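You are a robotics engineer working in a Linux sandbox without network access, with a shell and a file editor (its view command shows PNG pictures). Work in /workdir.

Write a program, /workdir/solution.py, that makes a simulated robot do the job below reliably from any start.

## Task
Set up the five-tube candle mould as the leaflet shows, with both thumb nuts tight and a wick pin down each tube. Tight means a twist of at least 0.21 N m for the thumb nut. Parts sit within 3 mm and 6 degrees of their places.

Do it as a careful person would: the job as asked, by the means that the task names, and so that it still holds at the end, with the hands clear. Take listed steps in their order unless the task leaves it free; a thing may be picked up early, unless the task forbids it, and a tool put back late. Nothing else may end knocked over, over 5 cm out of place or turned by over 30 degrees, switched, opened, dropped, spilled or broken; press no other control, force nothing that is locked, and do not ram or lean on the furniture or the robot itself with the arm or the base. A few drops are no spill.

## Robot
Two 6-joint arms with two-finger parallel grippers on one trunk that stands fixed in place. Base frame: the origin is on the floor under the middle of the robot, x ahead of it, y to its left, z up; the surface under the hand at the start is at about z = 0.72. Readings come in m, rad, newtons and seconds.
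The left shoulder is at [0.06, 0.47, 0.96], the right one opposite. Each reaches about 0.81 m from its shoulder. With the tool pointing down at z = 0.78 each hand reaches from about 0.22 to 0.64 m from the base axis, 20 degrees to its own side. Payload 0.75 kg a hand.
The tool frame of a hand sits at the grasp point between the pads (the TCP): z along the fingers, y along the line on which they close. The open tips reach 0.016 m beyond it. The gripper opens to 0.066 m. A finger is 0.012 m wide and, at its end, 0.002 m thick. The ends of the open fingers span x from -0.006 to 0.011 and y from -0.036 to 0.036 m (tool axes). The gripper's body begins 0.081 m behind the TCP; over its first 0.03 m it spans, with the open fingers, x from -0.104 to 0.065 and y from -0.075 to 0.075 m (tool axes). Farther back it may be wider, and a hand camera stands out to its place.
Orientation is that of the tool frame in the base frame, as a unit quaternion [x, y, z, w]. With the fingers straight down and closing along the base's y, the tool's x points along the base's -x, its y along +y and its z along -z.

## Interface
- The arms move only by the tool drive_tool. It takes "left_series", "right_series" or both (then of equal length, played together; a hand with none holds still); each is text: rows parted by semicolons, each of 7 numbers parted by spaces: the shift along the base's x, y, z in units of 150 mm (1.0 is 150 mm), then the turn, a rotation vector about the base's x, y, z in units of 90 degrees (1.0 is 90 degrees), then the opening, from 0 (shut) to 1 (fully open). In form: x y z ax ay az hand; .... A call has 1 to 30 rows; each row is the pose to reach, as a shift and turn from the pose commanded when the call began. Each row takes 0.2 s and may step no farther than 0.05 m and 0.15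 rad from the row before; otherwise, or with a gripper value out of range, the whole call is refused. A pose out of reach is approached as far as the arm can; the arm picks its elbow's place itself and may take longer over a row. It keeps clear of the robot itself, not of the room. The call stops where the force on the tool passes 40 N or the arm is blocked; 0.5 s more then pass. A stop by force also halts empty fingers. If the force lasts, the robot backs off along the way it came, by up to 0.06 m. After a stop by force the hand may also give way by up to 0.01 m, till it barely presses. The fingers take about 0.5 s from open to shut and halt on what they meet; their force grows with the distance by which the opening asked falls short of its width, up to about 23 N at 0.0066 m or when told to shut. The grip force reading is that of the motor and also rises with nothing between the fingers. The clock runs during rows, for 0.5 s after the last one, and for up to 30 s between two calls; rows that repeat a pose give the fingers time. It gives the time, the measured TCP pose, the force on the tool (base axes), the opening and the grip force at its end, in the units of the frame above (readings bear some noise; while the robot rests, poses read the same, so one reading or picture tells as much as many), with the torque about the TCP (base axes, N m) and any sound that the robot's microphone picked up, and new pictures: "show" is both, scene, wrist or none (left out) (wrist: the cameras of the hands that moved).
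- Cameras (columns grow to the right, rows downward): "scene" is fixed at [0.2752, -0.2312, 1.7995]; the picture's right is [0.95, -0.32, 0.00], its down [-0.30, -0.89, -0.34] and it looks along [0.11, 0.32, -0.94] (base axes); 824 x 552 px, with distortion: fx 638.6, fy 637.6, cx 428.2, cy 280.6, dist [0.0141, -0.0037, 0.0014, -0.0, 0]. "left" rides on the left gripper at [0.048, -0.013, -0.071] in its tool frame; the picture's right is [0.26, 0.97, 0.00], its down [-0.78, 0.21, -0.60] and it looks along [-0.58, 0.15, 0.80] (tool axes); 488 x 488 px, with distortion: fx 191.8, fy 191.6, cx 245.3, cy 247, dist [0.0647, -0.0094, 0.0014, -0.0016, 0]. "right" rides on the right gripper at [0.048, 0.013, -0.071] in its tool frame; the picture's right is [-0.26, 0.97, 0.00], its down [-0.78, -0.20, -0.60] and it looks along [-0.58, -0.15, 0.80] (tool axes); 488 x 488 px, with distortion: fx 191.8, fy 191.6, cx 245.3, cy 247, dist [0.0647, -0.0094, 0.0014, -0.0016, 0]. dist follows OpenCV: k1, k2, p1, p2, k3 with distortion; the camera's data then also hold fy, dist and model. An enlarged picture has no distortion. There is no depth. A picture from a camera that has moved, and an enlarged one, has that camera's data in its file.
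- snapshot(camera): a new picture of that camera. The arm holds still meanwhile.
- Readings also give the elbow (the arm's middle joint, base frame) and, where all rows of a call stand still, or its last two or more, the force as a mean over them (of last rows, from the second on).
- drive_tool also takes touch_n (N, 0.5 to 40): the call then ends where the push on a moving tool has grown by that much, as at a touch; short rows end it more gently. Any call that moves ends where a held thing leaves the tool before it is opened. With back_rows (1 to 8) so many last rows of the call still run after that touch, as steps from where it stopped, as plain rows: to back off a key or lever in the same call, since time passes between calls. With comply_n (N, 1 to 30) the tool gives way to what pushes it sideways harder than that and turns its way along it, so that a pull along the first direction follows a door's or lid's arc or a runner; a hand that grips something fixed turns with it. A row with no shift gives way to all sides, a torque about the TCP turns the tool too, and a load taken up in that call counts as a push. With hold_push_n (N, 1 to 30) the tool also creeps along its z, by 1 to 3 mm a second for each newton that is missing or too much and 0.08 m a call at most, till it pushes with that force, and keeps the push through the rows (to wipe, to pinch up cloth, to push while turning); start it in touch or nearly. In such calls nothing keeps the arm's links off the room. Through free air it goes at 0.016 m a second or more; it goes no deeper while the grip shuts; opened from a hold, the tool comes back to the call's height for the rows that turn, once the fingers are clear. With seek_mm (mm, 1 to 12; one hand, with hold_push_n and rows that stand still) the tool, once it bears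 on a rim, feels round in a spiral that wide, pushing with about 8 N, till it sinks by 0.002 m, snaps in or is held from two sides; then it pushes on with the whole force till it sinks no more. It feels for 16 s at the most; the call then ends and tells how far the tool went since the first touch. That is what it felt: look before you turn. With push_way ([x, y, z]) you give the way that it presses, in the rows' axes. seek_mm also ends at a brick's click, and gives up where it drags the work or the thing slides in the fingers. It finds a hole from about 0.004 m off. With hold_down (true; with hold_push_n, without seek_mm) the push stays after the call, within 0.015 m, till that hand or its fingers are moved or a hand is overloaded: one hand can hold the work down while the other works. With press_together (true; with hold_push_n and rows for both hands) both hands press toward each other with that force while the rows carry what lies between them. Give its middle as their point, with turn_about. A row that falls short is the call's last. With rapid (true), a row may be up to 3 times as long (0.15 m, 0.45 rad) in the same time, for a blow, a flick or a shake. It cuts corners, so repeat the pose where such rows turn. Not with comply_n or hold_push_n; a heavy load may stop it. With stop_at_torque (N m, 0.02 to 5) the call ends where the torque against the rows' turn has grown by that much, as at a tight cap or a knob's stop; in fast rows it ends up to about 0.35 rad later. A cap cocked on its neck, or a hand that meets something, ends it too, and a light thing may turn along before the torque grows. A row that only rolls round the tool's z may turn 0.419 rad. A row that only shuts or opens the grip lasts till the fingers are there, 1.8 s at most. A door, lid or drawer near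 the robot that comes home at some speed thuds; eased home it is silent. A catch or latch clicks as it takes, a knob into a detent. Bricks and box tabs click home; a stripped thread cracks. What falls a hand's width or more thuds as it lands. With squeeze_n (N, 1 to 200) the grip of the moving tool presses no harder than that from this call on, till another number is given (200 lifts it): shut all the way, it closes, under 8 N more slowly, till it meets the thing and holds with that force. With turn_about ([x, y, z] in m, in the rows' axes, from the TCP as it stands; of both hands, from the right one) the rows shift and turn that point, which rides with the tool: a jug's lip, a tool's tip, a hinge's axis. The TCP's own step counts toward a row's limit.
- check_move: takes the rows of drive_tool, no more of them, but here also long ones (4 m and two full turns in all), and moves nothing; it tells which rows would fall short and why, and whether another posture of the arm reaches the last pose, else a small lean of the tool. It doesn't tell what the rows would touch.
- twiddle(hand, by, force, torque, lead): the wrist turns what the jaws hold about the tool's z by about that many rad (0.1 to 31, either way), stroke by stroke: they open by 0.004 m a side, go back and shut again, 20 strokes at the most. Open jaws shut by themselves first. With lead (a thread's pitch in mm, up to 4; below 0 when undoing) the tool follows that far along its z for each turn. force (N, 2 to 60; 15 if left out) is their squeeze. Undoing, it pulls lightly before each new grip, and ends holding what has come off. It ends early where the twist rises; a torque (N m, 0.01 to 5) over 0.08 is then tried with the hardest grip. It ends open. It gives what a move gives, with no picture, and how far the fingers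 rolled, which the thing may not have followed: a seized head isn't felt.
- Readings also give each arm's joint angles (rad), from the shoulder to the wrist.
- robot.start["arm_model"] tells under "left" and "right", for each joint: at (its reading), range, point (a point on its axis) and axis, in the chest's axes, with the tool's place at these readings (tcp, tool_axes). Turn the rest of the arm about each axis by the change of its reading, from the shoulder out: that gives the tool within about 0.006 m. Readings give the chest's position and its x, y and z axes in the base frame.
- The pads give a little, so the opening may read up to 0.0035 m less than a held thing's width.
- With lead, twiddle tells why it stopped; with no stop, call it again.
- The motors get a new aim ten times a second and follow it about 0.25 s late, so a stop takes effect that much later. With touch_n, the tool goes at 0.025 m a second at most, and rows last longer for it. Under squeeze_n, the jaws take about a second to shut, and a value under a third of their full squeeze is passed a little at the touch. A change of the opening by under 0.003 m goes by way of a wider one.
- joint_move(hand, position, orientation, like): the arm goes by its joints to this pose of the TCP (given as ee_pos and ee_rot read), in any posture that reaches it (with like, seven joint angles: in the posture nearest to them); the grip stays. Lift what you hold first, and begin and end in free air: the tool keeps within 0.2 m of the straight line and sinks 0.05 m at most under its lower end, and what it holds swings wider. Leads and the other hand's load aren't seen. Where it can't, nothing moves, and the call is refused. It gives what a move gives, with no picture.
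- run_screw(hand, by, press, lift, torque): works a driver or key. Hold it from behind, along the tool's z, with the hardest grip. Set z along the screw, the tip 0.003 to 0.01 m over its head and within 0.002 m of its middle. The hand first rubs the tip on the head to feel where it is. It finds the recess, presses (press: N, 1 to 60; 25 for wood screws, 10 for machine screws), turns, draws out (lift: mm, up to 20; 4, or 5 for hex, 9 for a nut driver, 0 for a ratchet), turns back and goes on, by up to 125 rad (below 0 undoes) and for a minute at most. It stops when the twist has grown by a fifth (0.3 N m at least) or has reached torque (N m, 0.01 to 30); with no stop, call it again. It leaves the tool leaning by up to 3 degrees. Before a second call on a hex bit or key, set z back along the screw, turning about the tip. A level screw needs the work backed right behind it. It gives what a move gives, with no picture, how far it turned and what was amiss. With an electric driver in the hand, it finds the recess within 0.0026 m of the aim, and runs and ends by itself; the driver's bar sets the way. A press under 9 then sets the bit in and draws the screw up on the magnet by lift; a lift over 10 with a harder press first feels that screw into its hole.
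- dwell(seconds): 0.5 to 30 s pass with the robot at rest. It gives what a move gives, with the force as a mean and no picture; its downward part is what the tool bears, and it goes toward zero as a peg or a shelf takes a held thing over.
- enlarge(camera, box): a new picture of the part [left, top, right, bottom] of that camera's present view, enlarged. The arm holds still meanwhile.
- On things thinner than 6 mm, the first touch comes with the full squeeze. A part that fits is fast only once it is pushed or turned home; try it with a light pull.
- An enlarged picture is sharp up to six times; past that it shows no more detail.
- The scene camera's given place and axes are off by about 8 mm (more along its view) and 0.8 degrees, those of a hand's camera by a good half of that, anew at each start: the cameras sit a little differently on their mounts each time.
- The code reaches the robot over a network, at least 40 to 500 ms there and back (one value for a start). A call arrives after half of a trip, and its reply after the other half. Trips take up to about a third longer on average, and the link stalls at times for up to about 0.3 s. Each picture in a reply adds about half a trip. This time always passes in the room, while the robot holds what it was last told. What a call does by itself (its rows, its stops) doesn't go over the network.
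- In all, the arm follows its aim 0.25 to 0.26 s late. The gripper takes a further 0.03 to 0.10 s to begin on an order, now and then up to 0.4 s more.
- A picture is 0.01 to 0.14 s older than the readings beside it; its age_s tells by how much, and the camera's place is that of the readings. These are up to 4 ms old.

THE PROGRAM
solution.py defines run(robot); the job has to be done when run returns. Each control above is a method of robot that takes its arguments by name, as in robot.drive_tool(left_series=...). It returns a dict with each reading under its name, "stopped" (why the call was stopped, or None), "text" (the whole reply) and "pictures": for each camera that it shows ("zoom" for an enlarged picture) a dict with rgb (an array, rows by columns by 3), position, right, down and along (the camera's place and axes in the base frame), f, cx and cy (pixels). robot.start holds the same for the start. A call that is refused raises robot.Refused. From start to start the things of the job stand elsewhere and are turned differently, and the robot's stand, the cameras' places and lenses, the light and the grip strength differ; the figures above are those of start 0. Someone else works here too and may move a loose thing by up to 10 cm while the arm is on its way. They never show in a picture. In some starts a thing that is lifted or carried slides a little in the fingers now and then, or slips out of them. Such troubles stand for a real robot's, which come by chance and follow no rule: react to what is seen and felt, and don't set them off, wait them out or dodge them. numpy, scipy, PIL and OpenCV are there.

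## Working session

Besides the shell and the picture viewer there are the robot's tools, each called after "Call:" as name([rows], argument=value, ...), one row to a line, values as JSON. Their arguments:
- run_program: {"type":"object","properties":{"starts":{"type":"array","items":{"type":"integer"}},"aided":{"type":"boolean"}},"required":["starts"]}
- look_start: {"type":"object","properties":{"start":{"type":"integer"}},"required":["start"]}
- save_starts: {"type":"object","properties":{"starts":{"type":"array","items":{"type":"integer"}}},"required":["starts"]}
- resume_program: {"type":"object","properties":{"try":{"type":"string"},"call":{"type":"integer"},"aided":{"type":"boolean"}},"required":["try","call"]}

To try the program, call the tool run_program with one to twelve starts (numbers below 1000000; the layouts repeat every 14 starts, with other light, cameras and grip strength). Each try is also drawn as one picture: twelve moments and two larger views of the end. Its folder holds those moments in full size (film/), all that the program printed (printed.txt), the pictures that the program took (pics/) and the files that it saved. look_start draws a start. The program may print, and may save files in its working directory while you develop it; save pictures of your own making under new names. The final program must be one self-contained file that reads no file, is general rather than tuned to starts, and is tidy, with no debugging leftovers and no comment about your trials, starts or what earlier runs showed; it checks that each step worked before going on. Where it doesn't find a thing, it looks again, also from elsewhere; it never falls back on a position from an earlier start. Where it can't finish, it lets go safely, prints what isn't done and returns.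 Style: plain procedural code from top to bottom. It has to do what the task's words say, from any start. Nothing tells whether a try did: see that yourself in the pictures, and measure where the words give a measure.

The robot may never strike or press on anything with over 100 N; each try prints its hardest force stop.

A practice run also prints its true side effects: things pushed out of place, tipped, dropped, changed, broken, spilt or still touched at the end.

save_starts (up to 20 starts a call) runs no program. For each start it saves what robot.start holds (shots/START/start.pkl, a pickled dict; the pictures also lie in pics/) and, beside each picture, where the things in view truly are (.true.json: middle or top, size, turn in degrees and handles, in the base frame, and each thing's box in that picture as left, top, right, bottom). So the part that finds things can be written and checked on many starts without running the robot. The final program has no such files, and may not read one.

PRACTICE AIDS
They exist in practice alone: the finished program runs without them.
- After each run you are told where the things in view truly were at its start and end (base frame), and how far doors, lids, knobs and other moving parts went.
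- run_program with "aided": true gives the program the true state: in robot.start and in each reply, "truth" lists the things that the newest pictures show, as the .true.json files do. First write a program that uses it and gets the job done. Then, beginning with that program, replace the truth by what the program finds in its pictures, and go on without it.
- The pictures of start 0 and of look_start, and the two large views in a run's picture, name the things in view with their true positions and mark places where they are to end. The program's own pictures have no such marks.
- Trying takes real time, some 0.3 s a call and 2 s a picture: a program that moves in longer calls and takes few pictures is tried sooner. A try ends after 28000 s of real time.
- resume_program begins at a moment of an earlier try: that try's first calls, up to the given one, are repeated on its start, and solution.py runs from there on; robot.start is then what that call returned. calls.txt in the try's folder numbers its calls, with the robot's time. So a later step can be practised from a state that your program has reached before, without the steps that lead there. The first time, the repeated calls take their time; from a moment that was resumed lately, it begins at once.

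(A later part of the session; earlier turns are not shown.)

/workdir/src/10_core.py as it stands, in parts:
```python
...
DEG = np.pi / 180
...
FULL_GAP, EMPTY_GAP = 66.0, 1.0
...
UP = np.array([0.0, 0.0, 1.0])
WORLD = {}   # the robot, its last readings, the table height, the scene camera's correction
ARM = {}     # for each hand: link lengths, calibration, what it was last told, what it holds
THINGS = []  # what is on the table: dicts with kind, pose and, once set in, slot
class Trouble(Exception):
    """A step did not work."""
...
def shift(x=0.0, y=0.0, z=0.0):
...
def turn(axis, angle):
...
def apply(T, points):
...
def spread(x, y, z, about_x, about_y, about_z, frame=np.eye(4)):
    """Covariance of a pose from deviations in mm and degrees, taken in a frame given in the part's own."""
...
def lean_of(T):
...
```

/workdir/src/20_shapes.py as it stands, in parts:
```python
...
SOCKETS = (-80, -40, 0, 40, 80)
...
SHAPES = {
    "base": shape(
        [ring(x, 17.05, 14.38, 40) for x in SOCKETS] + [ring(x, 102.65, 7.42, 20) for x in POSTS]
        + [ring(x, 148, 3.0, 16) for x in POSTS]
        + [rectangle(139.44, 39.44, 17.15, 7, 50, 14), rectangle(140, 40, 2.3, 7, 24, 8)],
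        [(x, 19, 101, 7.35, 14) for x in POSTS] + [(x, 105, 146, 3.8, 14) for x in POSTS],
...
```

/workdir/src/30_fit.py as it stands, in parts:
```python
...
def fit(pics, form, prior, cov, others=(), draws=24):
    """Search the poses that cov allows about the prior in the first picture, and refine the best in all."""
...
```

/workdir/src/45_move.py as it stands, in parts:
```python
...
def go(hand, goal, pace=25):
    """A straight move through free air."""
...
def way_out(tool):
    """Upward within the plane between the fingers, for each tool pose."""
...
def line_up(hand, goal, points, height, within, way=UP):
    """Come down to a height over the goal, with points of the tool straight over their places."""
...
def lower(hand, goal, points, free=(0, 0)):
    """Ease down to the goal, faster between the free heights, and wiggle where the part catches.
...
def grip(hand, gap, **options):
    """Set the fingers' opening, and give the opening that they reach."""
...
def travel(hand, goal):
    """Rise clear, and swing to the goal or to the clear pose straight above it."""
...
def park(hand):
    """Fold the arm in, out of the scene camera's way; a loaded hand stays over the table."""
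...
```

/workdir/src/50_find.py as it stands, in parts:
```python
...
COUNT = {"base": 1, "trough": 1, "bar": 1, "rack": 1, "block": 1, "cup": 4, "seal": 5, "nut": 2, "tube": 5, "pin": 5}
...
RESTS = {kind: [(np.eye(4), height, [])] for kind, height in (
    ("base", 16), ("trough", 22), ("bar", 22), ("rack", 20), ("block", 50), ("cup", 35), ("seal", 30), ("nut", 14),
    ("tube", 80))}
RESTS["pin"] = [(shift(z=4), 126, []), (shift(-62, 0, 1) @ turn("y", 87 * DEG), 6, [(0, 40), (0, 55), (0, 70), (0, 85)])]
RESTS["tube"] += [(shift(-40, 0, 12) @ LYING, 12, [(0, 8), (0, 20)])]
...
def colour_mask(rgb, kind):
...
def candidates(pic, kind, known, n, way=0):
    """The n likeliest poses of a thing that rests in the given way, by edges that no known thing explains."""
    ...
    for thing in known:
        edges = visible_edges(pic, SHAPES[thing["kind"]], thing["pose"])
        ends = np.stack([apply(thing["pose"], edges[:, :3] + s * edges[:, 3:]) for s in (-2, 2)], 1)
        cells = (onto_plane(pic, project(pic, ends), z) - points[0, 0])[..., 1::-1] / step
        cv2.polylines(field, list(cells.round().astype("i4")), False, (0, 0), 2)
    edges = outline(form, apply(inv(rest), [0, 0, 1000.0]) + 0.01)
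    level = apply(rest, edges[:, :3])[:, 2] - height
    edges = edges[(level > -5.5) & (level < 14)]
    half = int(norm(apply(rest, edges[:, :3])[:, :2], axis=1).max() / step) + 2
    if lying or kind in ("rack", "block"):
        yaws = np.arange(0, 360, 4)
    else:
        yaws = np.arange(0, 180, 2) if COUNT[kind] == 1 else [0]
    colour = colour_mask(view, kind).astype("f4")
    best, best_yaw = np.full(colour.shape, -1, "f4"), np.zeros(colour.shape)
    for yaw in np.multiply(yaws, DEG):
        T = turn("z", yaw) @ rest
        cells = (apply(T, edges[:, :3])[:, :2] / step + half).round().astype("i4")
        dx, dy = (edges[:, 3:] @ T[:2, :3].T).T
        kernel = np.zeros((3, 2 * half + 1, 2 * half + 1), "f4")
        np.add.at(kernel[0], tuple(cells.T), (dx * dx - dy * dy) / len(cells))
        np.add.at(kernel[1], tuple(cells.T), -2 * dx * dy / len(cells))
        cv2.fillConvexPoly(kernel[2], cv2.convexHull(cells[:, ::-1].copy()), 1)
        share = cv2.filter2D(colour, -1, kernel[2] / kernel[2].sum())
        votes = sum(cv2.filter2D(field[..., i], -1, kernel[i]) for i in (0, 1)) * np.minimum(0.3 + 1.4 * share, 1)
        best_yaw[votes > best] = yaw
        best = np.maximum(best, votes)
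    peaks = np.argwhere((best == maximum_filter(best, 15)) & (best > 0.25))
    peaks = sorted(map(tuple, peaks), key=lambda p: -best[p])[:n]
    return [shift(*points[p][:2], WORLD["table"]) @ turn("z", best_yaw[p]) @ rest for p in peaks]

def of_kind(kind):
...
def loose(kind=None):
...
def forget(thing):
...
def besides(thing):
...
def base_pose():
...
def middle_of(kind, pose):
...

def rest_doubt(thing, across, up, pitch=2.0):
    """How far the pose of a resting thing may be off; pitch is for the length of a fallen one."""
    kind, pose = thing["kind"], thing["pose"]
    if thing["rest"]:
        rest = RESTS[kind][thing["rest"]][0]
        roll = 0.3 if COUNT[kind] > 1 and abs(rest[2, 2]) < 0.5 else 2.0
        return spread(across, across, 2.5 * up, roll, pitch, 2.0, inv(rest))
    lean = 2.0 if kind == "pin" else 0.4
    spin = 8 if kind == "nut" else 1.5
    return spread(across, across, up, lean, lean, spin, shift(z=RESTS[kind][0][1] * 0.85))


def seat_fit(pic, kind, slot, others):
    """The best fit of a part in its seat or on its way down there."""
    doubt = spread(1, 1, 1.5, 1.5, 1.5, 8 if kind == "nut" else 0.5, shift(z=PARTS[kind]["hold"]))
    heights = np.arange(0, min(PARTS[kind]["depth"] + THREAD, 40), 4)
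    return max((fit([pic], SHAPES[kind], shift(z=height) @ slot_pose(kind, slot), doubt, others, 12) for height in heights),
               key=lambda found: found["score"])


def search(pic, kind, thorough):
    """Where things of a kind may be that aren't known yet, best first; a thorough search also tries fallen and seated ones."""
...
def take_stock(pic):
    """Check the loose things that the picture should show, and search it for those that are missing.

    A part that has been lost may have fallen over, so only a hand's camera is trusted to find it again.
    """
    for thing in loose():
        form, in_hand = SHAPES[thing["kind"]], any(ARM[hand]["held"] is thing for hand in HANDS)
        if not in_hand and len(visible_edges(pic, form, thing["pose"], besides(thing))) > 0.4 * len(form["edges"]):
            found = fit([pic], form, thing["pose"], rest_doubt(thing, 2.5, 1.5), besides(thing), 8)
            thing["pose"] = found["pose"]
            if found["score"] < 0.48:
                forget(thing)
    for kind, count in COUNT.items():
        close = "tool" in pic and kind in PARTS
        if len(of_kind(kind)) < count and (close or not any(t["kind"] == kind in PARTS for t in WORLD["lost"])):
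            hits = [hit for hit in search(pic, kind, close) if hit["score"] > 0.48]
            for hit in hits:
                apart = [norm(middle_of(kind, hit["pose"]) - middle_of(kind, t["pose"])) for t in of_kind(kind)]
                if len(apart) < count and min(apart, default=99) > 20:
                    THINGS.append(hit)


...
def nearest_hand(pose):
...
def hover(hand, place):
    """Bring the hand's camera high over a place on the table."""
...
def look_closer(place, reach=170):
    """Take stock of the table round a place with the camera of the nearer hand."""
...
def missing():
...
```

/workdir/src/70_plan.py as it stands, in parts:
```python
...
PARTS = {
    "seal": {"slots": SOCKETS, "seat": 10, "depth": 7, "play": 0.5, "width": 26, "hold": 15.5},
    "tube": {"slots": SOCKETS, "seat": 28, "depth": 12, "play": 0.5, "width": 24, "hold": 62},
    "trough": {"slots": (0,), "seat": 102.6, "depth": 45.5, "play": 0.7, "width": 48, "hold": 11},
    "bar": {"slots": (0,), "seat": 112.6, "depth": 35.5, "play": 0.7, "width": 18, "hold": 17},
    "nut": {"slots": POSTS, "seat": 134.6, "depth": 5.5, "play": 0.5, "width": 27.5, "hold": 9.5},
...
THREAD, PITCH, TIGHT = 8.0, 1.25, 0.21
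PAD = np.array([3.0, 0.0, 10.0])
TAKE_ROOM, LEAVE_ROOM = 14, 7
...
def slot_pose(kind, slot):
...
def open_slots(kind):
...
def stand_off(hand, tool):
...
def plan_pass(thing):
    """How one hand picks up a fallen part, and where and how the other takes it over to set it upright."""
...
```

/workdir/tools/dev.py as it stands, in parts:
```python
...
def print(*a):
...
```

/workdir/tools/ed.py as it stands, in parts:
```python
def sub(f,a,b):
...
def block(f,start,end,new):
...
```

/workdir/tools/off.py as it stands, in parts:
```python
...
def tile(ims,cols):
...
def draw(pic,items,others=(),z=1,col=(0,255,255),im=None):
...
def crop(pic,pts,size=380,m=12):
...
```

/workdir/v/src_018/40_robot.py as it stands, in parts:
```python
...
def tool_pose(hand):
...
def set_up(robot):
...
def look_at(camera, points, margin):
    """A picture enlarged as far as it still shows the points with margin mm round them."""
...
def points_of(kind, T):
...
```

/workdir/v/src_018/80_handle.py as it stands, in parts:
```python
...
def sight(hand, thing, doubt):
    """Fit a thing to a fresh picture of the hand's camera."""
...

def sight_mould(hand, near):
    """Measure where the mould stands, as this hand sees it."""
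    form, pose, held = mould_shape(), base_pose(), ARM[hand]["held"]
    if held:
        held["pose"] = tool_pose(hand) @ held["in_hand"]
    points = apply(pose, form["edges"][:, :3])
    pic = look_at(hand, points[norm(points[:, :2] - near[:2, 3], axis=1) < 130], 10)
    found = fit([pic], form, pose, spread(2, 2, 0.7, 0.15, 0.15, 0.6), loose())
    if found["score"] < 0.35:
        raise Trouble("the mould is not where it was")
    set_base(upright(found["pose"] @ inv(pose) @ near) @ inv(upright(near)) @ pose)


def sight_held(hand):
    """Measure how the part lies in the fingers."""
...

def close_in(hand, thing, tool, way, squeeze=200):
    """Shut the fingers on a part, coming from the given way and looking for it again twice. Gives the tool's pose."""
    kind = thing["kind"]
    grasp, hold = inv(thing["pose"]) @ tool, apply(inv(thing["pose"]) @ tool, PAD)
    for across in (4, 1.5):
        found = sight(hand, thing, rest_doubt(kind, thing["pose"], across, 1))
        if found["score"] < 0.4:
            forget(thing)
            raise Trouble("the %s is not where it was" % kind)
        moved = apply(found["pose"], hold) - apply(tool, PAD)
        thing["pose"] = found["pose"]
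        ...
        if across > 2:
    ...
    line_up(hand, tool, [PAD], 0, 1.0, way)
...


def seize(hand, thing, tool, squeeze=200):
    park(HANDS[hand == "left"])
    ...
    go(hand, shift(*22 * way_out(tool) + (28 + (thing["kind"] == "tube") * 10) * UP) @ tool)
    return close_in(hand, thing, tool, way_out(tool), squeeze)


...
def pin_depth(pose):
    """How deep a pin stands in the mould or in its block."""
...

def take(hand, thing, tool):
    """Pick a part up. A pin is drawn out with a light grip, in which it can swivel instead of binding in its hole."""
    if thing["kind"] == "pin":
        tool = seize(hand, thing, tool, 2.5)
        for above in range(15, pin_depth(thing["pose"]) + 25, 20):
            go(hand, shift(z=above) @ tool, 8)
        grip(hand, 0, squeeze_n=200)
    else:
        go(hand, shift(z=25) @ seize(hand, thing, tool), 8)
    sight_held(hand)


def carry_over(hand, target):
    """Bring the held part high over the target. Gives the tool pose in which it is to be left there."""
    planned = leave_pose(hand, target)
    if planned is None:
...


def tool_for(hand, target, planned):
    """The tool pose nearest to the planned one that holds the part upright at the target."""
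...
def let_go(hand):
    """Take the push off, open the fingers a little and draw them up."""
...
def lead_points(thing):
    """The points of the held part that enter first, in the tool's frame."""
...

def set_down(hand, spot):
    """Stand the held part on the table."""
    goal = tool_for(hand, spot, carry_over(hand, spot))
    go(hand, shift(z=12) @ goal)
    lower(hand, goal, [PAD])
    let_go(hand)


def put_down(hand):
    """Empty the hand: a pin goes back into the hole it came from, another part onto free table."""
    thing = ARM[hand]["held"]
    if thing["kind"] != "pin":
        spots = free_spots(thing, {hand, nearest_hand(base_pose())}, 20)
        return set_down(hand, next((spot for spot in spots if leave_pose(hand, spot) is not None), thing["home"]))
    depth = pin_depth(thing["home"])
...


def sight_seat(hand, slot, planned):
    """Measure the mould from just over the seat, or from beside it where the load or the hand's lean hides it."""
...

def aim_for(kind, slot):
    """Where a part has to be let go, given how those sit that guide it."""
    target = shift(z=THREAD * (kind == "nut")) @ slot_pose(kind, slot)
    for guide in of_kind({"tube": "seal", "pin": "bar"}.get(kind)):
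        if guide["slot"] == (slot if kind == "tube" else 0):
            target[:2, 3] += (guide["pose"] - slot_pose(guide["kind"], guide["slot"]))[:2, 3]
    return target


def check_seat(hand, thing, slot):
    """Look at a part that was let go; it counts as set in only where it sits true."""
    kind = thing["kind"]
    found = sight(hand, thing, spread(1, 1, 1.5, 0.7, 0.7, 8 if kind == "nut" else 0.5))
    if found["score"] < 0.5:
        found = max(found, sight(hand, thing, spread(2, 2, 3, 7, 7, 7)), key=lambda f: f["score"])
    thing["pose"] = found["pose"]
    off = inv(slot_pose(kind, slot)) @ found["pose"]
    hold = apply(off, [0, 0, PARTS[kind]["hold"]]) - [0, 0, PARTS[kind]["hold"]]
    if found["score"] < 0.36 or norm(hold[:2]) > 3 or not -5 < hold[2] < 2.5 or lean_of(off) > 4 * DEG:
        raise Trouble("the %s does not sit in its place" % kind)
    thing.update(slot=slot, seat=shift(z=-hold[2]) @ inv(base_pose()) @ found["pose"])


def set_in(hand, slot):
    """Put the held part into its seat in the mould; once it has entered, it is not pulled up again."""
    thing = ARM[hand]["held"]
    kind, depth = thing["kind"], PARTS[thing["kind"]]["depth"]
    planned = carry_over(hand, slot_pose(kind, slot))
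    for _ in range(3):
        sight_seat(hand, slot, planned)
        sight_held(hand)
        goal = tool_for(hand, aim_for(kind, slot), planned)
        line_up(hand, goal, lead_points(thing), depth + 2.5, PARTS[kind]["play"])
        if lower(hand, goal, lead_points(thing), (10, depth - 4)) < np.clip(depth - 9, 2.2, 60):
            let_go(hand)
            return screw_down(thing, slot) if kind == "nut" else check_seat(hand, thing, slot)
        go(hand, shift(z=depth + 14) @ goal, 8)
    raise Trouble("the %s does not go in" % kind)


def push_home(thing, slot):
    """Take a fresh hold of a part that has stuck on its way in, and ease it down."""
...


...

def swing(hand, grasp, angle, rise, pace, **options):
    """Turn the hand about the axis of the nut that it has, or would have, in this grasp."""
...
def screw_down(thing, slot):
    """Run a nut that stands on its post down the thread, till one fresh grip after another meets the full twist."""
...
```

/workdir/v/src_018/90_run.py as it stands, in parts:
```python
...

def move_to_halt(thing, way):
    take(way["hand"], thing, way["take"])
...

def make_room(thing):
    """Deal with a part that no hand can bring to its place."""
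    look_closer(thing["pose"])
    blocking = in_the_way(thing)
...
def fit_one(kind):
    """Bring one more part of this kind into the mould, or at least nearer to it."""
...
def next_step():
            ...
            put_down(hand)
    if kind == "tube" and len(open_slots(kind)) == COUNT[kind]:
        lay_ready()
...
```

```bash
cd /workdir && cat tools/dev.py tools/ed.py tools/off.py tools/t_plan.py build.sh exp/e6.py
```

```text
# ================================================================ DEV ONLY
import time, pickle, traceback, os
np.set_printoptions(precision=2, suppress=True, linewidth=220)
cv2.setNumThreads(1)
DEV = dict(n=0, calls=0, log=None, last=None, depth=0)
_print = print
def log(*a):
    DEV['log'].write('%4d %6.1f ' % (DEV['calls'], WORLD.get('readings', {}).get('t', 0)) + '  ' * DEV['depth'] + ' '.join(str(x) for x in a) + '\n'); DEV['log'].flush()
def print(*a):
    log('PRINT', *a); _print(*(str(x)[:100] for x in a))
def v6(T): return to_vector(T) * [1, 1, 1, 57.3, 57.3, 57.3]
def brief(x):
    if isinstance(x, dict) and 'kind' in x: return '%s@%s' % (x['kind'], x['pose'][:3, 3].round(0))
    if isinstance(x, np.ndarray) and x.shape == (4, 4): return '%s/%.0f' % (x[:3, 3].round(1), min(lean_of(x), np.pi - lean_of(x)) / DEG)
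    if isinstance(x, dict): return '{%s}' % ' '.join('%s=%s' % (k, brief(v)) for k, v in x.items() if k in ('cost', 'hand', 'spot', 'score'))
    if isinstance(x, float): return '%.2f' % x
    if isinstance(x, (list, tuple, np.ndarray)) and len(x) > 6: return '[%d]' % len(x)
    if isinstance(x, (list, tuple)): return '(%s)' % ' '.join(map(brief, x))
    return str(x)
def traced(name):
    f = globals().get(name)
    if f is None: return
    def g(*a, **k):
        log('>' + name, *map(brief, a)); DEV['depth'] += 1
        try: r = f(*a, **k)
        finally: DEV['depth'] -= 1
        if r is not None: log('<' + name, brief(r))
        return r
    globals()[name] = g
_call = call
def call(control, **k):
    r = _call(control, **k); DEV['calls'] += 1
    if control == 'snapshot' and r.get('truth'): DEV['truth'] = r['truth']
    if control in ('drive_tool', 'twiddle', 'dwell'):
        h = k.get('hand') or ('left' if 'left_series' in k else 'right' if 'right_series' in k else DEV.get('h', 'left')); DEV['h'] = h
        A, T = aimed_pose(h), tool_pose(h)
        snd = [l for l in r['text'].replace('. ', '\n').split('\n') if any(w in l.lower() for w in ('sound', 'click', 'thud', 'crack', 'heard'))]
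        log('  .', control[:2], h[0], T[:3, 3].round(1), 'e', (T - A)[:3, 3].round(1), v6(T @ inv(A))[3:].round(1), 'F', np.array(r[h + '_contact_force']).round(0), 'Mz', r[h + '_moment'][2], 'g %.1f' % finger_gap(h), 'f %.0f' % r[h + '_finger_force'], r['stopped'] or '', *snd)
    return r
_fit = fit
def fit(pics, form, prior, cov, others=(), draws=24):
    r = _fit(pics, form, prior, cov, others, draws); pic = pics[0]
    if pic['rgb'].shape[1] < 900:
        DEV['n'] += 1; z = 1.5
        im = cv2.resize(pic['rgb'][..., ::-1], None, fx=z, fy=z, interpolation=cv2.INTER_CUBIC)
        for u in project(pic, apply(r['pose'], visible_edges(pic, form, r['pose'], others)[:, :3])):
            cv2.circle(im, tuple(int(v) for v in np.round(((u + .5) * z - .5) * 16)), 12, (0, 255, 255), -1, cv2.LINE_AA, 4)
        cv2.putText(im, '%d %.2f' % (DEV['n'], r['score']), (4, 26), 0, .9, (255, 0, 255), 2)
        cv2.imwrite('f%03d.jpg' % DEV['n'], im, [1, 85])
        pickle.dump(dict(pic={k: v for k, v in pic.items() if k != 'smooth'}, form=form, prior=prior, cov=cov, others=list(others), draws=draws, result=r), DEV['fits'])
        log('  fit f%03d score %.2f n %d d' % (DEV['n'], r['score'], r['count']), v6(inv(prior) @ r['pose']).round(1))
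    return r
for _n in 'calibrate survey take set_in set_down sight_seat line_up lower let_go sight_held sight_mould plan_halt screw_down lay_ready park check_seat push_home plan_strokes put_down look_closer drag_out make_room in_the_way find_mould stand_up plan_pass'.split(): traced(_n)
_fit_one = fit_one
def fit_one(*a):
    pickle.dump(dict(ARM=ARM, THINGS=THINGS, WORLD={k: v for k, v in WORLD.items() if k not in ('robot', 'readings', 'overview')}), open('state%04d.pkl' % DEV['calls'], 'wb'))
    log('STEP', *a)
    return _fit_one(*a)
_take_stock = take_stock
def take_stock(pic, *a):
    before = {id(t) for t in THINGS}; keep = list(THINGS); _take_stock(pic, *a)
    log('STOCK gone', *[brief(t) for t in keep if id(t) not in map(id, THINGS)], 'new', *[brief(t) + '/%.0f' % (lean_of(t['pose']) / DEG) for t in THINGS if id(t) not in before and len(before) > 1], 'missing', missing())
    if pic['rgb'].shape[1] > 900:
        cv2.imwrite('o%04d.jpg' % DEV['calls'], pic['rgb'][..., ::-1], [1, 92])
        pickle.dump(({k: v for k, v in pic.items() if k != 'smooth'}, keep, WORLD['table']), open('o%04d.pkl' % DEV['calls'], 'wb'))
        log('SET', *['%s%.2f/%d' % (t['kind'][:2], f['score'], f['count']) for t in THINGS if t['slot'] is not None for f in [_fit([pic], SHAPES[t['kind']], t['pose'], spread(1, 1, .5, .3, .3, 8 if t['kind'] == 'nut' else .3), besides(t), 6)]])
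_run = run
def run(robot):
    DEV.update(log=open('log.txt', 'w'), fits=open('fits.pkl', 'wb'), n=0, calls=0, depth=0); t0 = time.time()
    try: globals().get('main', _run)(robot)
    except Exception: log(traceback.format_exc()); _print(traceback.format_exc()[-400:])
    for h in HANDS: log('CAL', h, ARM[h]['offset'] / DEG, v6(ARM[h]['remount']))
    for t in THINGS: log('THING', t['kind'], t['slot'], v6(t['pose']).round(1), v6(t['seat']).round(1) if t['slot'] is not None else '')
    call('snapshot', camera='scene')
    for u in DEV.get('truth', ()): log('TRUE', u['name'], u.get('centre'), u.get('yaw'), u.get('tilt'))
    _print('real %.0f cpu %.0f sim %.0f' % (time.time() - t0, time.process_time(), WORLD['readings']['t'])); DEV['fits'].close()
def restore(robot, run, n):
    st = pickle.load(open('/workdir/runs/%s/state%04d.pkl' % (run, n), 'rb'))
    ARM.update(st['ARM']); THINGS[:] = st['THINGS']; WORLD.update(st['WORLD']); WORLD.update(robot=robot, readings=dict(robot.start))
    if 'lenses' not in st: st['lenses'] = {c: robot.snapshot(camera=c)['pictures'][c] for c in ('scene', 'left', 'right')}; DEV['calls'] += 3
    robot.start['pictures'] = st['lenses']
    for h in HANDS: take_bearings(h)
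def load_fit(run, n):
    f = open('/workdir/runs/%s/fits.pkl' % run, 'rb')
    for i in range(n): d = pickle.load(f)
    return d
def sub(f,a,b):
    f='/workdir/src/'+f; s=open(f).read(); assert a in s,(f,a); open(f,'w').write(s.replace(a,b))
def block(f,start,end,new):
    f='/workdir/src/'+f; s=open(f).read(); a=s.index(start); b=s.index(end,a+1) if end else len(s); open(f,'w').write(s[:a]+new+s[b:])
import os
os.environ['OMP_NUM_THREADS']=os.environ['OPENBLAS_NUM_THREADS']='1'
import glob,pickle,time,sys,json
exec(compile(''.join(open(f).read() for f in sorted(glob.glob('/workdir/src/*.py'))),'solution.py','exec'))
np.set_printoptions(precision=2,suppress=True,linewidth=200)
def tile(ims,cols):
    ims=list(ims); ims+=[ims[0]*0]*(-len(ims)%cols)
    return np.vstack([np.hstack(ims[i:i+cols]) for i in range(0,len(ims),cols)])
def draw(pic,items,others=(),z=1,col=(0,255,255),im=None):
    if im is None: im=cv2.resize(pic['rgb'][...,::-1],None,fx=z,fy=z,interpolation=cv2.INTER_CUBIC)
    for sh,T in items:
        e=visible_edges(pic,sh,T,others)
        for u in project(pic,apply(T,e[:,:3])): cv2.circle(im,tuple(np.round(((u+.5)*z-.5)*16).astype(int)),12,col,-1,cv2.LINE_AA,4)
    return im
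def records(r):
    f=open('/workdir/runs/'+r+'/fits.pkl','rb'); i=0
    while 1:
        try: d=pickle.load(f)
        except Exception: break
        i+=1; d['id']=i; yield d
def load_fit(r,n):
    for d in records(r):
        if d['id']==n: return d
def crop(pic,pts,size=380,m=12):
    u=project(pic,pts); c=(u.min(0)+u.max(0))/2; h=np.ptp(u,axis=0).max()/2+m; s=size/(2*h)
    M=np.array([[s,0,-(c[0]-h)*s],[0,s,-(c[1]-h)*s]])
    return dict({k:v for k,v in pic.items() if k!='smooth'},rgb=cv2.warpAffine(pic['rgb'],M,(size,size),flags=cv2.INTER_CUBIC),f=pic['f']*s,centre=(pic['centre']-(c-h))*s)
# offline dry run of the planning of the whole job: t_plan.py seed [layouts]
exec(open('tools/off.py').read())
import types,copy
cv2.setNumThreads(1)
M=pickle.load(open('v/mos.pkl','rb')); ST=pickle.load(open('shots/0/start.pkl','rb'))
C=pickle.load(open('v/things.pkl','rb')) if os.path.exists('v/things.pkl') else {}
for s in M:
    set_up(types.SimpleNamespace(start=ST)); pic,tr=M[s]
    if s not in C:
        tb=[t for t in tr if t['name']=='mould base'][0]
        B=fit([pic],SHAPES['base'],candidates(pic,'base',np.eye(4),16,[],1)[0],spread(5,5,12,1,1,1.5))['pose']
        y=tb['yaw']*DEG; y+=np.pi*round((yaw_of(B)-y)/np.pi); U=shift(tb['centre'][0]*1000,tb['centre'][1]*1000,720)@turn('z',y); pic['pose']=U@inv(B)@pic['pose']
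        THINGS.append(dict(kind='base',pose=U,slot=0,seat=np.eye(4))); take_stock(pic); C[s]=(list(THINGS),pic['pose']); pic.pop('smooth')
        e=[min(norm(t['pose'][:2,3]-np.array(u['centre'][:2])*1000) for t in THINGS) for u in tr]
        print(s,{k:len(of_kind(k)) for k in COUNT if len(of_kind(k))!=COUNT[k]},'max err %.1f'%max(e))
        pickle.dump(C,open('v/things.pkl','wb'))
def take(hand,thing,tool):
    thing['in_hand']=inv(tool)@thing['pose']; ARM[hand]['held']=thing
    print(' %s%.0f'%(hand[0],lean_of(tool@DOWN)/DEG),end='')
    print('/%.0f'%clearance(hand,tool[None],PARTS[thing['kind']]['width']+TAKE_ROOM,besides(thing))[0],end='')
def put(hand,T):
    th=ARM[hand]['held']; tool=leave_pose(hand,T); th['pose']=tool@th['in_hand']; ARM[hand]['held']=None
    print('/%.0f'%clearance(hand,tool[None],PARTS[th['kind']]['width']+LEAVE_ROOM,besides(th))[0],end=''); return th
def set_in(hand,slot):
    th=put(hand,slot_pose(ARM[hand]['held']['kind'],slot)); th.update(slot=slot,seat=inv(base_pose())@th['pose'])
    if th['kind']=='nut':
        h,g,a,b=plan_strokes(slot); print('[%s tilt %.0f span %.0f]'%(h[0],lean_of(g@DOWN)/DEG,(a-b)/DEG),end='')
    if th['kind']=='pin': print('@%d'%slot,end='')
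def set_down(hand,spot): put(hand,spot); print('v(%.0f,%.0f)'%tuple(spot[:2,3]),end='')
def look_closer(p): pass
def drag_out(nut):
    pin,way,(a,b)=plan_drag(nut); nut['pose']=shift(*(b-a)[:2,3])@nut['pose']; print(' drag',pin['pose'][:2,3].round(),'lean %.0f'%(lean_of(a@DOWN)/DEG),(b-a)[:2,3].round(),(inv(a)@b)[:3,3].round(),end='')
seed=int(sys.argv[1])
for s in C:
    if sys.argv[2:] and str(s%14) not in sys.argv[2:]: continue
    set_up(types.SimpleNamespace(start=ST)); rng=np.random.default_rng(seed*100+s)
    for h in HANDS: ARM[h]['offset']=rng.normal(size=6)*np.array([.8,.4,.4,2.5,1.5,2])*DEG*(seed>0)
    THINGS[:]=copy.deepcopy(C[s][0]); WORLD['overview']=dict(M[s][0],pose=C[s][1]); print('L%d'%(s%14),end=':'); t0=time.time()
    for kind in PARTS:
        print(' |',kind,end='')
        try:
            if kind=='tube': lay_ready()
            for n in range(14):
                if open_slots(kind): fit_one(kind)
        except Trouble as e: print(' !!',e,end='')
        for t,slot in zip(loose(kind),open_slots(kind)): print(' XX',t['pose'][:2,3].round(),end=''); t.update(pose=slot_pose(kind,slot),slot=slot)
        for h in HANDS: ARM[h]['held']=None
    print(' t %.0f'%(time.time()-t0),flush=True)
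#!/bin/bash
cd /workdir
if [ "$1" = dev ]; then shift; cat src/*.py tools/dev.py "$@" > solution.py; else cat src/*.py > solution.py; fi
python3 -m py_compile solution.py && wc -l solution.py
def main(robot):
    restore(robot,'013_start7',505); hand='right'; slot=-120
    d=load_fit('013_start7',117); thing=min(loose('nut'),key=lambda t:-norm(t['pose'][:2,3]-[654,-294]))
    thing['in_hand']=inv(d['pic']['tool'])@d['result']['pose']; ARM[hand].update(held=thing,gap=0,parked=False,slack=np.array([0,1,1,0,-1,0.]))
    set_base(upright(load_fit('013_start7',116)['result']['pose']))
    let_go(hand); thing.update(slot=slot,seat=inv(base_pose())@thing['pose'])
    survey()
    for i in range(3): fit_one('pin')
```

```bash
cd /workdir && cat > /tmp/e.py <<'EOF'
exec(open('tools/ed.py').read())
F='80_handle.py'
block(F,'def close_in(','def seize(','''def shut_on(hand, thing, hold, squeeze=200):
    """Shut the fingers on a point of a part, and check by their opening that they have it."""
    in_hand, width = inv(tool_pose(hand)) @ thing["pose"], PARTS[thing["kind"]]["width"]
    if not any(EMPTY_GAP < grip(hand, 0, squeeze_n=squeeze) < width + 2.5 for _ in range(2)):
        grip(hand, width + TAKE_ROOM)
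        raise Trouble("the fingers have missed the %s" % thing["kind"])
    thing.update(slot=None, in_hand=shift(y=-apply(in_hand, hold)[1]) @ in_hand)
    ARM[hand]["held"] = thing


def close_in(hand, thing, tool, squeeze):
    """Come down on a part, looking for it again twice, and grip it. Gives the tool's pose."""
    kind, way = thing["kind"], way_out(tool)
    grasp, hold = inv(thing["pose"]) @ tool, apply(inv(thing["pose"]) @ tool, PAD)
    for across in (4, 1.5):
        pose = resight(hand, thing, rest_doubt(thing, across, 1))["pose"]
        tool = pose @ grasp if COUNT[kind] == 1 or thing["rest"] else shift(*apply(pose, hold) - apply(tool, PAD)) @ tool
        if across > 2:
            go(hand, shift(*way * (22 + (kind == "tube") * 10)) @ tool)
    line_up(hand, tool, [PAD], 0, 1.0, way)
    shut_on(hand, thing, hold, squeeze)
    thing["home"] = thing["pose"]
    return tool


''')
sub(F,"return close_in(hand, thing, tool, way_out(tool), squeeze)","return close_in(hand, thing, tool, squeeze)")
sub(F,'''def sight_mould(hand, near):''','''def resight(hand, thing, doubt):
    """Measure a thing again; one that isn't there any more is forgotten."""
    found = sight(hand, thing, doubt)
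    if found["score"] < 0.4:
        forget(thing)
        raise Trouble("the %s is not where it was" % thing["kind"])
    thing["pose"] = found["pose"]
    return found


def sight_mould(hand, near):''')
block(F,'def take(','def carry_over(','''def take(hand, thing, tool):
    """Pick a part up. A pin is drawn out with a light grip, in which it can swivel instead of binding in its hole."""
    if thing["kind"] == "pin" and not thing["rest"]:
        tool = seize(hand, thing, tool, 2.5)
        try:
            for above in range(15, pin_depth(thing["pose"]) + 25, 20):
                go(hand, shift(z=above) @ tool, 8)
        finally:
            grip(hand, 0, squeeze_n=200)
    else:
        go(hand, shift(z=25) @ seize(hand, thing, tool), 8)
    sight_held(hand)


''')
block(F,'def set_down(','def put_down(','''def set_down(hand, spot):
    """Stand the held part on the table, or lay it there if it was picked up fallen."""
    thing = ARM[hand]["held"]
    if thing["rest"]:
        goal = spot @ inv(thing["in_hand"])
        travel(hand, goal)
    else:
        goal = tool_for(hand, spot, carry_over(hand, spot))
    go(hand, shift(z=12) @ goal)
    lower(hand, goal, [PAD])
    let_go(hand)


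''')
sub(F,'''    if thing["kind"] != "pin":
        spots =''','''    if thing["rest"]:
        return set_down(hand, thing["home"])
    if thing["kind"] != "pin":
        spots =''')
block(F,'def aim_for(','def push_home(','''def aim_for(kind, slot):
    """Where a part has to be let go, given how the seal or the bar sits that guides it."""
    target = shift(z=THREAD * (kind == "nut")) @ slot_pose(kind, slot)
    for guide in of_kind({"tube": "seal", "pin": "bar"}.get(kind)):
        for mouth in apply(guide["pose"], [(x, 0, 22) for x in (SOCKETS if kind == "pin" else [0])]):
            if guide["slot"] is not None and norm(mouth[:2] - target[:2, 3]) < 5:
                target[:2, 3] = mouth[:2]
    return target


def off_seat(kind, slot, pose):
    """How far a part, at the height where it is held, is from where it belongs."""
    return apply(inv(slot_pose(kind, slot)) @ pose, PARTS[kind]["hold"] * UP) - PARTS[kind]["hold"] * UP


def sits_true(kind, slot, pose):
    off = off_seat(kind, slot, pose)
    return norm(off[:2]) < 3 and -5 < off[2] < 2.5 and lean_of(pose) < 4 * DEG


def check_seat(hand, thing, slot):
    """Look at a part that was let go, and may have tipped or dropped since; it counts as set in only where it sits true."""
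    kind, others = thing["kind"], besides(thing)
    pic = look_at(hand, [points_of(kind, thing["pose"]), points_of(kind, slot_pose(kind, slot))], 28)
    found = fit([pic], SHAPES[kind], thing["pose"], spread(1, 1, 1.5, 0.7, 0.7, 0.5), others)
    if found["score"] < 0.5 or not sits_true(kind, slot, found["pose"]):
        tipped = fit([pic], SHAPES[kind], thing["pose"], spread(2, 2, 3, 7, 7, 7), others)
        found = max(found, tipped, seat_fit(pic, kind, slot, others), key=lambda f: f["score"])
    thing["pose"] = found["pose"]
    if found["score"] < 0.36 or not sits_true(kind, slot, found["pose"]):
        raise Trouble("the %s does not sit in its place" % kind)
    thing.update(slot=slot, seat=shift(z=-off_seat(kind, slot, found["pose"])[2]) @ inv(base_pose()) @ found["pose"])


def lower_pin(hand, slot, goal):
    """Lower a pin by its tip through the bar, then by its head, since it swivels in the fingers, into the seal."""
    thing = ARM[hand]["held"]
    height = 52 + lower(hand, shift(z=52) @ goal, lead_points(thing), (-40, PARTS["pin"]["depth"] - 56))
    for aside in (0, 1.5, -1.5):
        if 4 < height < 60:
            if height < 25:
                go(hand, shift(z=32) @ goal, 8)
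            sight_mould(hand, shift(z=PARTS["pin"]["depth"]) @ aim_for("pin", slot))
            goal = tool_for(hand, aim_for("pin", slot), goal)
            height = lower(hand, shift(*aside * goal[:2, 0]) @ goal, [PAD])
    return height


def set_in(hand, slot):
    """Put the held part into its seat in the mould; once it has entered, it is not pulled out again."""
    thing = ARM[hand]["held"]
    kind, depth = thing["kind"], PARTS[thing["kind"]]["depth"]
    planned = carry_over(hand, slot_pose(kind, slot))
    for _ in range(3):
        sight_seat(hand, slot, planned)
        sight_held(hand)
        goal = tool_for(hand, aim_for(kind, slot), planned)
        line_up(hand, goal, lead_points(thing), depth + 2.5, PARTS[kind]["play"])
        height = lower_pin(hand, slot, goal) if kind == "pin" else lower(hand, goal, lead_points(thing), (10, depth - 4))
        if height < np.clip(depth - 9, 2.2, 60):
            let_go(hand)
            return screw_down(thing, slot) if kind == "nut" else check_seat(hand, thing, slot)
        go(hand, shift(z=depth + 14) @ goal, 8)
    raise Trouble("the %s does not go in" % kind)


''')
sub(F,'''def swing(''','''def locate(thing):
    """Measure a fallen part from two sides, as it may lean on something."""
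    middle = middle_of(thing["kind"], thing["pose"])
    hand, doubt = nearest_hand(shift(*middle)), rest_doubt(thing, 5, 3, 8)
    across = (thing["pose"] @ inv(RESTS[thing["kind"]][thing["rest"]][0]))[:3, 1]
    for side in (-70, 70):
        hover(hand, middle + side * across)
        doubt = inv(inv(doubt) + resight(hand, thing, doubt)["info"] / 4) + spread(1, 1, 1, 0.3, 0.3, 0.3)


def take_over(hand, thing, grasp):
    """Grip a part that the other hand holds out, looking at it twice on the way."""
    hold = apply(grasp, PAD)
    for back, across in ((50, 4), (24, 1.5)):
        go(hand, thing["pose"] @ grasp @ shift(z=-back), 15)
        found = sight(hand, thing, spread(across, across, across, 1.5, 1.5, 1.5, shift(*hold)))
        if found["score"] < 0.36:
            raise Trouble("the %s can't be made out in the other hand" % thing["kind"])
        thing["pose"] = found["pose"]
    for back in (18, 0, 0, 0, 0):
        if norm(apply(tool_pose(hand), PAD) - apply(thing["pose"], hold)) > 1.5:
            go(hand, thing["pose"] @ grasp @ shift(z=-back), 6)
    shut_on(hand, thing, hold)


def pass_over(thing, way):
    """Hand a part that was picked up fallen to the other hand, which takes it from its top."""
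    giver, taker, gap = way["giver"], way["hand"], PARTS[thing["kind"]]["width"] + TAKE_ROOM
    park(giver)
    ARM[taker]["gap"] = gap
    travel(taker, stand_off(taker, way["meeting"] @ way["taken"] @ shift(z=-50)))
    travel(giver, stand_off(giver, way["meeting"] @ way["given"]))
    try:
        go(giver, way["meeting"] @ way["given"], 15)
        sight_held(giver)
        take_over(taker, thing, way["taken"])
        ARM[giver]["held"] = None
        thing.update(rest=0, home=way["spot"])
        grip(giver, gap)
    finally:
        empty, grasp = (giver, way["given"]) if ARM[taker]["held"] else (taker, way["taken"])
        clear = way["meeting"] @ grasp @ shift(z=-50)
        go(empty, clear, 10)
        go(empty, stand_off(empty, clear))
        park(empty)
    sight_held(taker)


def swing(''')
F='90_run.py'
block(F,'def move_to_halt(','def make_room(','''def leave_at_halt(thing, way):
    if way["slot"] is None:
        return set_down(way["hand"], way["spot"])
    next_slot = open_slots(thing["kind"])[-1]
    set_in(way["hand"], way["slot"])
    if way["slot"] != next_slot:
        thing["slot"] = None


def move_to_halt(thing, way):
    take(way["hand"], thing, way["take"])
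    leave_at_halt(thing, way)


def stand_up(thing):
    """Set a fallen part upright again."""
    locate(thing)
    way = plan_pass(thing)
    take(way["giver"], thing, thing["pose"] @ way["given"])
    pass_over(thing, way)
    leave_at_halt(thing, way)


''')
sub(F,'look_closer(thing["pose"])','look_closer(thing["pose"][:3, 3])')
sub(F,'''    if kind == "tube" and len(open_slots''','''    for thing in loose():
        if thing["rest"] and (thing["kind"] != "pin" or kind == "pin"):
            stand_up(thing)
    if kind == "tube" and len(open_slots''')
sub(F,'''    fit_one(kind)


def run''','''    if open_slots(kind):
        fit_one(kind)


def run''')
F='50_find.py'
block(F,'def rest_doubt(','def seat_fit(','''def rest_doubt(thing, across, up, pitch=2.0):
    """How far the pose of a resting thing may be off; pitch is for the length of a fallen one."""
    kind = thing["kind"]
    rest, height, _ = RESTS[kind][thing["rest"]]
    spin = 8 if kind == "nut" else 1.5
    if thing["rest"]:
        roll = 0.3 if COUNT[kind] > 1 and abs(rest[2, 2]) < 0.5 else 2.0
        return spread(across, across, 2.5 * up, roll, pitch, spin + 0.5, inv(rest))
    lean = 2.0 if kind == "pin" else 0.4
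    return spread(across, across, up, lean, lean, spin, shift(z=height * 0.85))


''')
EOF
python3 /tmp/e.py && ./build.sh dev && grep -h "g [0-9.]* f 2[0-9]" runs/018_start31/log.txt | awk '{for(i=1;i<=NF;i++) if($i=="g") print $(i+1)}' | sort -n | uniq -c | awk '$1>6' | tr '\n' ';'; for s in 29 31 32 33 34 35 36 37 39; do grep -A1 ">check_seat.*pin" runs/018_start$s/log.txt | grep -o "score [0-9.]*" | cut -c7- | tr '\n' ' '; echo; done
```

```text
2053 solution.py
     23 11.6;     15 24.9;0.61 0.66 0.64 0.64 0.54 
0.56 0.64 0.63 0.59 0.60 
0.64 0.64 0.65 0.60 0.60 
0.59 0.63 0.63 0.49 0.65 
0.68 0.61 0.64 0.66 0.67 0.64 
0.61 0.59 0.48 0.61 0.63 
0.62 0.66 0.65 0.63 0.61 
0.54 0.23 0.52 0.41 0.56 0.49 
0.67 0.63 0.68 0.60 0.60 
```

```bash
cd /workdir && cat > /tmp/t1.py <<'EOF'
exec(open('tools/off.py').read())
import types
cv2.setNumThreads(1)
ST=pickle.load(open('shots/0/start.pkl','rb'))
ims=[]
for f in sys.argv[1:]:
    set_up(types.SimpleNamespace(start=ST))
    pic,things,WORLD['table']=pickle.load(open('runs/'+f+'.pkl','rb'))
    THINGS[:]=[dict(t,rest=0) for t in things]
    t0=time.time(); take_stock(pic); print(f,'missing',missing(),'%.1f s'%(time.time()-t0))
    for kind in missing():
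        t0=time.time(); hits=search(pic,kind,True)
        print(kind,'%.1f s'%(time.time()-t0))
        for h in hits[:5]:
            print('  ',h['rest'],'%.2f'%h['score'],h['count'],middle_of(kind,h['pose']).round(),round(lean_of(h['pose'])/DEG))
        for h in hits[:3]:
            c=crop(pic,points_of(kind,h['pose']),330,25); ims.append(draw(c,[(SHAPES[kind],h['pose'])]))
cv2.imwrite('v/a.jpg',tile(ims,6))
EOF
ls runs/017_start29/o*.pkl runs/017_start35/o*.pkl runs/018_start30/o*.pkl | tr '\n' ' '
```

```text
runs/018_start30/o0061.pkl runs/018_start30/o0229.pkl runs/018_start30/o0425.pkl runs/018_start30/o0475.pkl runs/018_start30/o0518.pkl runs/018_start30/o0566.pkl runs/018_start30/o0977.pkl runs/018_start30/o1048.pkl runs/018_start30/o1069.pkl runs/018_start30/o1445.pkl runs/018_start30/o1458.pkl runs/018_start30/o1471.pkl runs/018_start30/o1484.pkl runs/018_start30/o1497.pkl runs/018_start30/o1510.pkl runs/018_start30/o1523.pkl runs/018_start30/o1537.pkl runs/018_start30/o1550.pkl runs/018_start30/o1563.pkl runs/018_start30/o1576.pkl ls: cannot access 'runs/017_start29/o*.pkl': No such file or directory
ls: cannot access 'runs/017_start35/o*.pkl': No such file or directory
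```

```bash
cd /workdir && python3 /tmp/t1.py 018_start38/o1287 018_start30/o1576
```

```text
018_start38/o1287 missing ['pin'] 0.4 s
pin 7.3 s
   0 0.73 56 [407. 131. 810.] 0
   0 0.29 70 [376.  14. 818.] 0
   0 0.26 70 [387.  53. 815.] 0
   0 0.24 70 [397.  92. 815.] 0
   0 0.16 69 [366. -25. 814.] 0
018_start30/o1576 missing ['pin'] 0.7 s
pin 7.6 s
   1 0.31 96 [ 409. -598.  725.] 85
   0 0.29 74 [309. 170. 839.] 0
   1 0.25 162 [ 432. -541.  727.] 89
   1 0.24 100 [ 482. -594.  714.] 78
```

View /workdir/v/a.jpg

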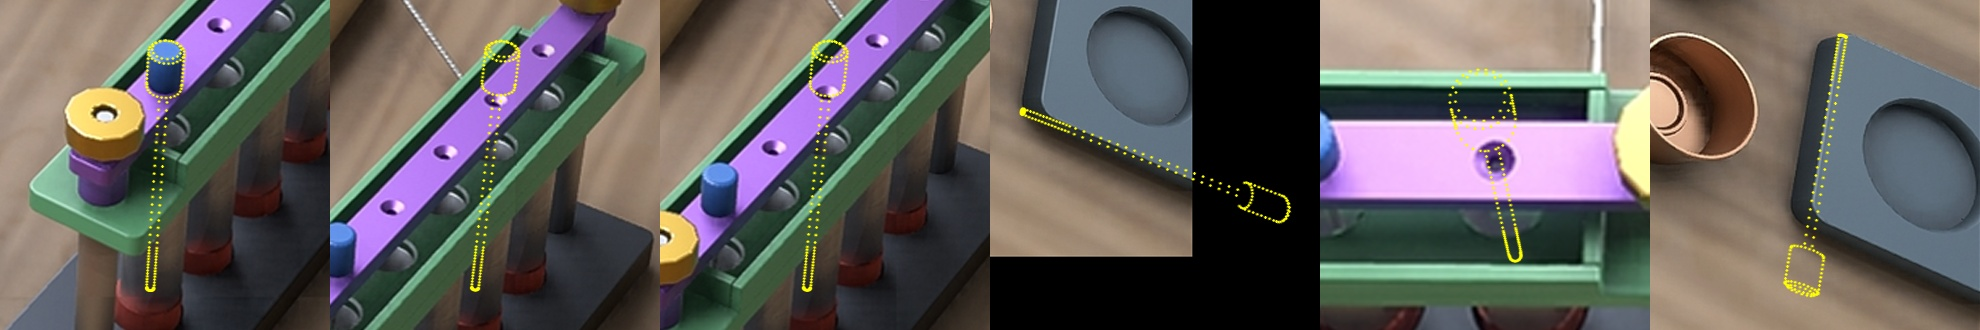

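```bash
cd /workdir && cat > /tmp/t2.py <<'EOF'
exec(open('tools/off.py').read())
import types
cv2.setNumThreads(1)
ST=pickle.load(open('shots/0/start.pkl','rb'))
ims=[]
for f,c in (('018_start38/o1287',(509,60,725)),('018_start30/o1576',(392,194,730))):
    set_up(types.SimpleNamespace(start=ST))
    pic,things,WORLD['table']=pickle.load(open('runs/'+f+'.pkl','rb'))
    THINGS[:]=[dict(t,rest=0) for t in things]
    cp=crop(pic,np.array(c)+np.array([[-90,-90,0],[90,90,0]]),500,0)
    C=candidates(pic,'pin',THINGS,10,1); print([middle_of('pin',T).round() for T in C])
    ims.append(draw(cp,[(SHAPES['pin'],T) for T in C]))
    ims.append(np.dstack([colour_mask(cp['rgb'],'pin')*255]*3).astype('u1'))
cv2.imwrite('v/a.jpg',tile(ims,4))
EOF
python3 /tmp/t2.py
```

```text
[]
[array([ 408., -600.,  726.]), array([ 475., -598.,  726.]), array([ 431., -540.,  726.])]
```

View /workdir/v/a.jpg

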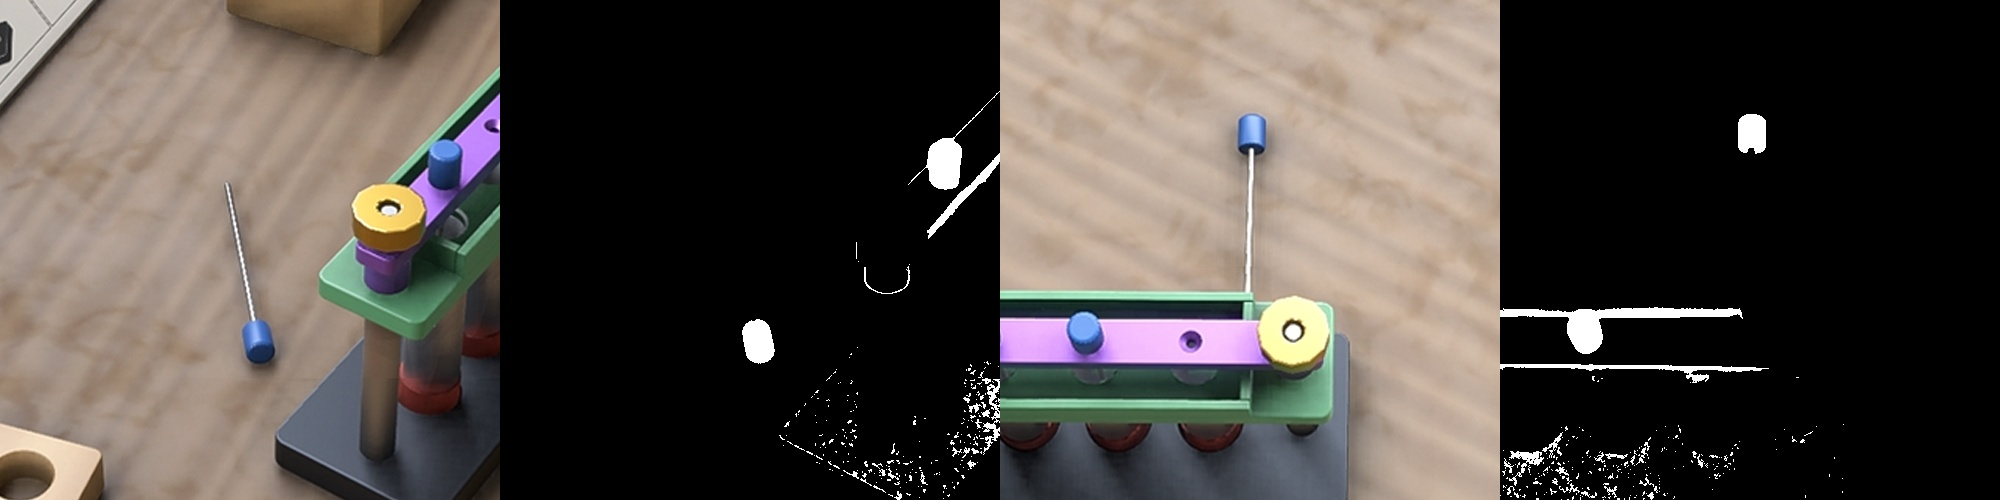

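```bash
cd /workdir && cat > /tmp/e.py <<'EOF'
exec(open('tools/ed.py').read())
F='50_find.py'
sub(F,'turn("y", 87 * DEG), 6, [','turn("y", 87 * DEG), 8, [')
sub(F,'cv2.convexHull(cells[:, ::-1].copy())','cv2.convexHull(cells[coloured, ::-1].copy())')
sub(F,'''    half = int(norm(apply(rest''','''    coloured = edges[:, 2] > (100 if kind == "pin" else -1)
    half = int(norm(apply(rest''')
EOF
python3 /tmp/e.py && python3 /tmp/t1.py 018_start38/o1287 018_start30/o1576
```

```text
018_start38/o1287 missing ['pin'] 0.4 s
pin 9.5 s
   0 0.73 56 [407. 131. 810.] 0
   1 0.63 159 [507.  81. 726.] 80
   1 0.62 90 [ 494. -254.  727.] 87
   1 0.60 161 [512.  72. 724.] 87
   1 0.33 164 [465. 172. 745.] 102
018_start30/o1576 missing ['pin'] 0.7 s
pin 7.6 s
   1 0.29 98 [ 410. -596.  717.] 91
   0 0.29 74 [309. 170. 839.] 0
   1 0.24 100 [ 482. -594.  714.] 78
   1 0.23 162 [ 436. -536.  735.] 113
```

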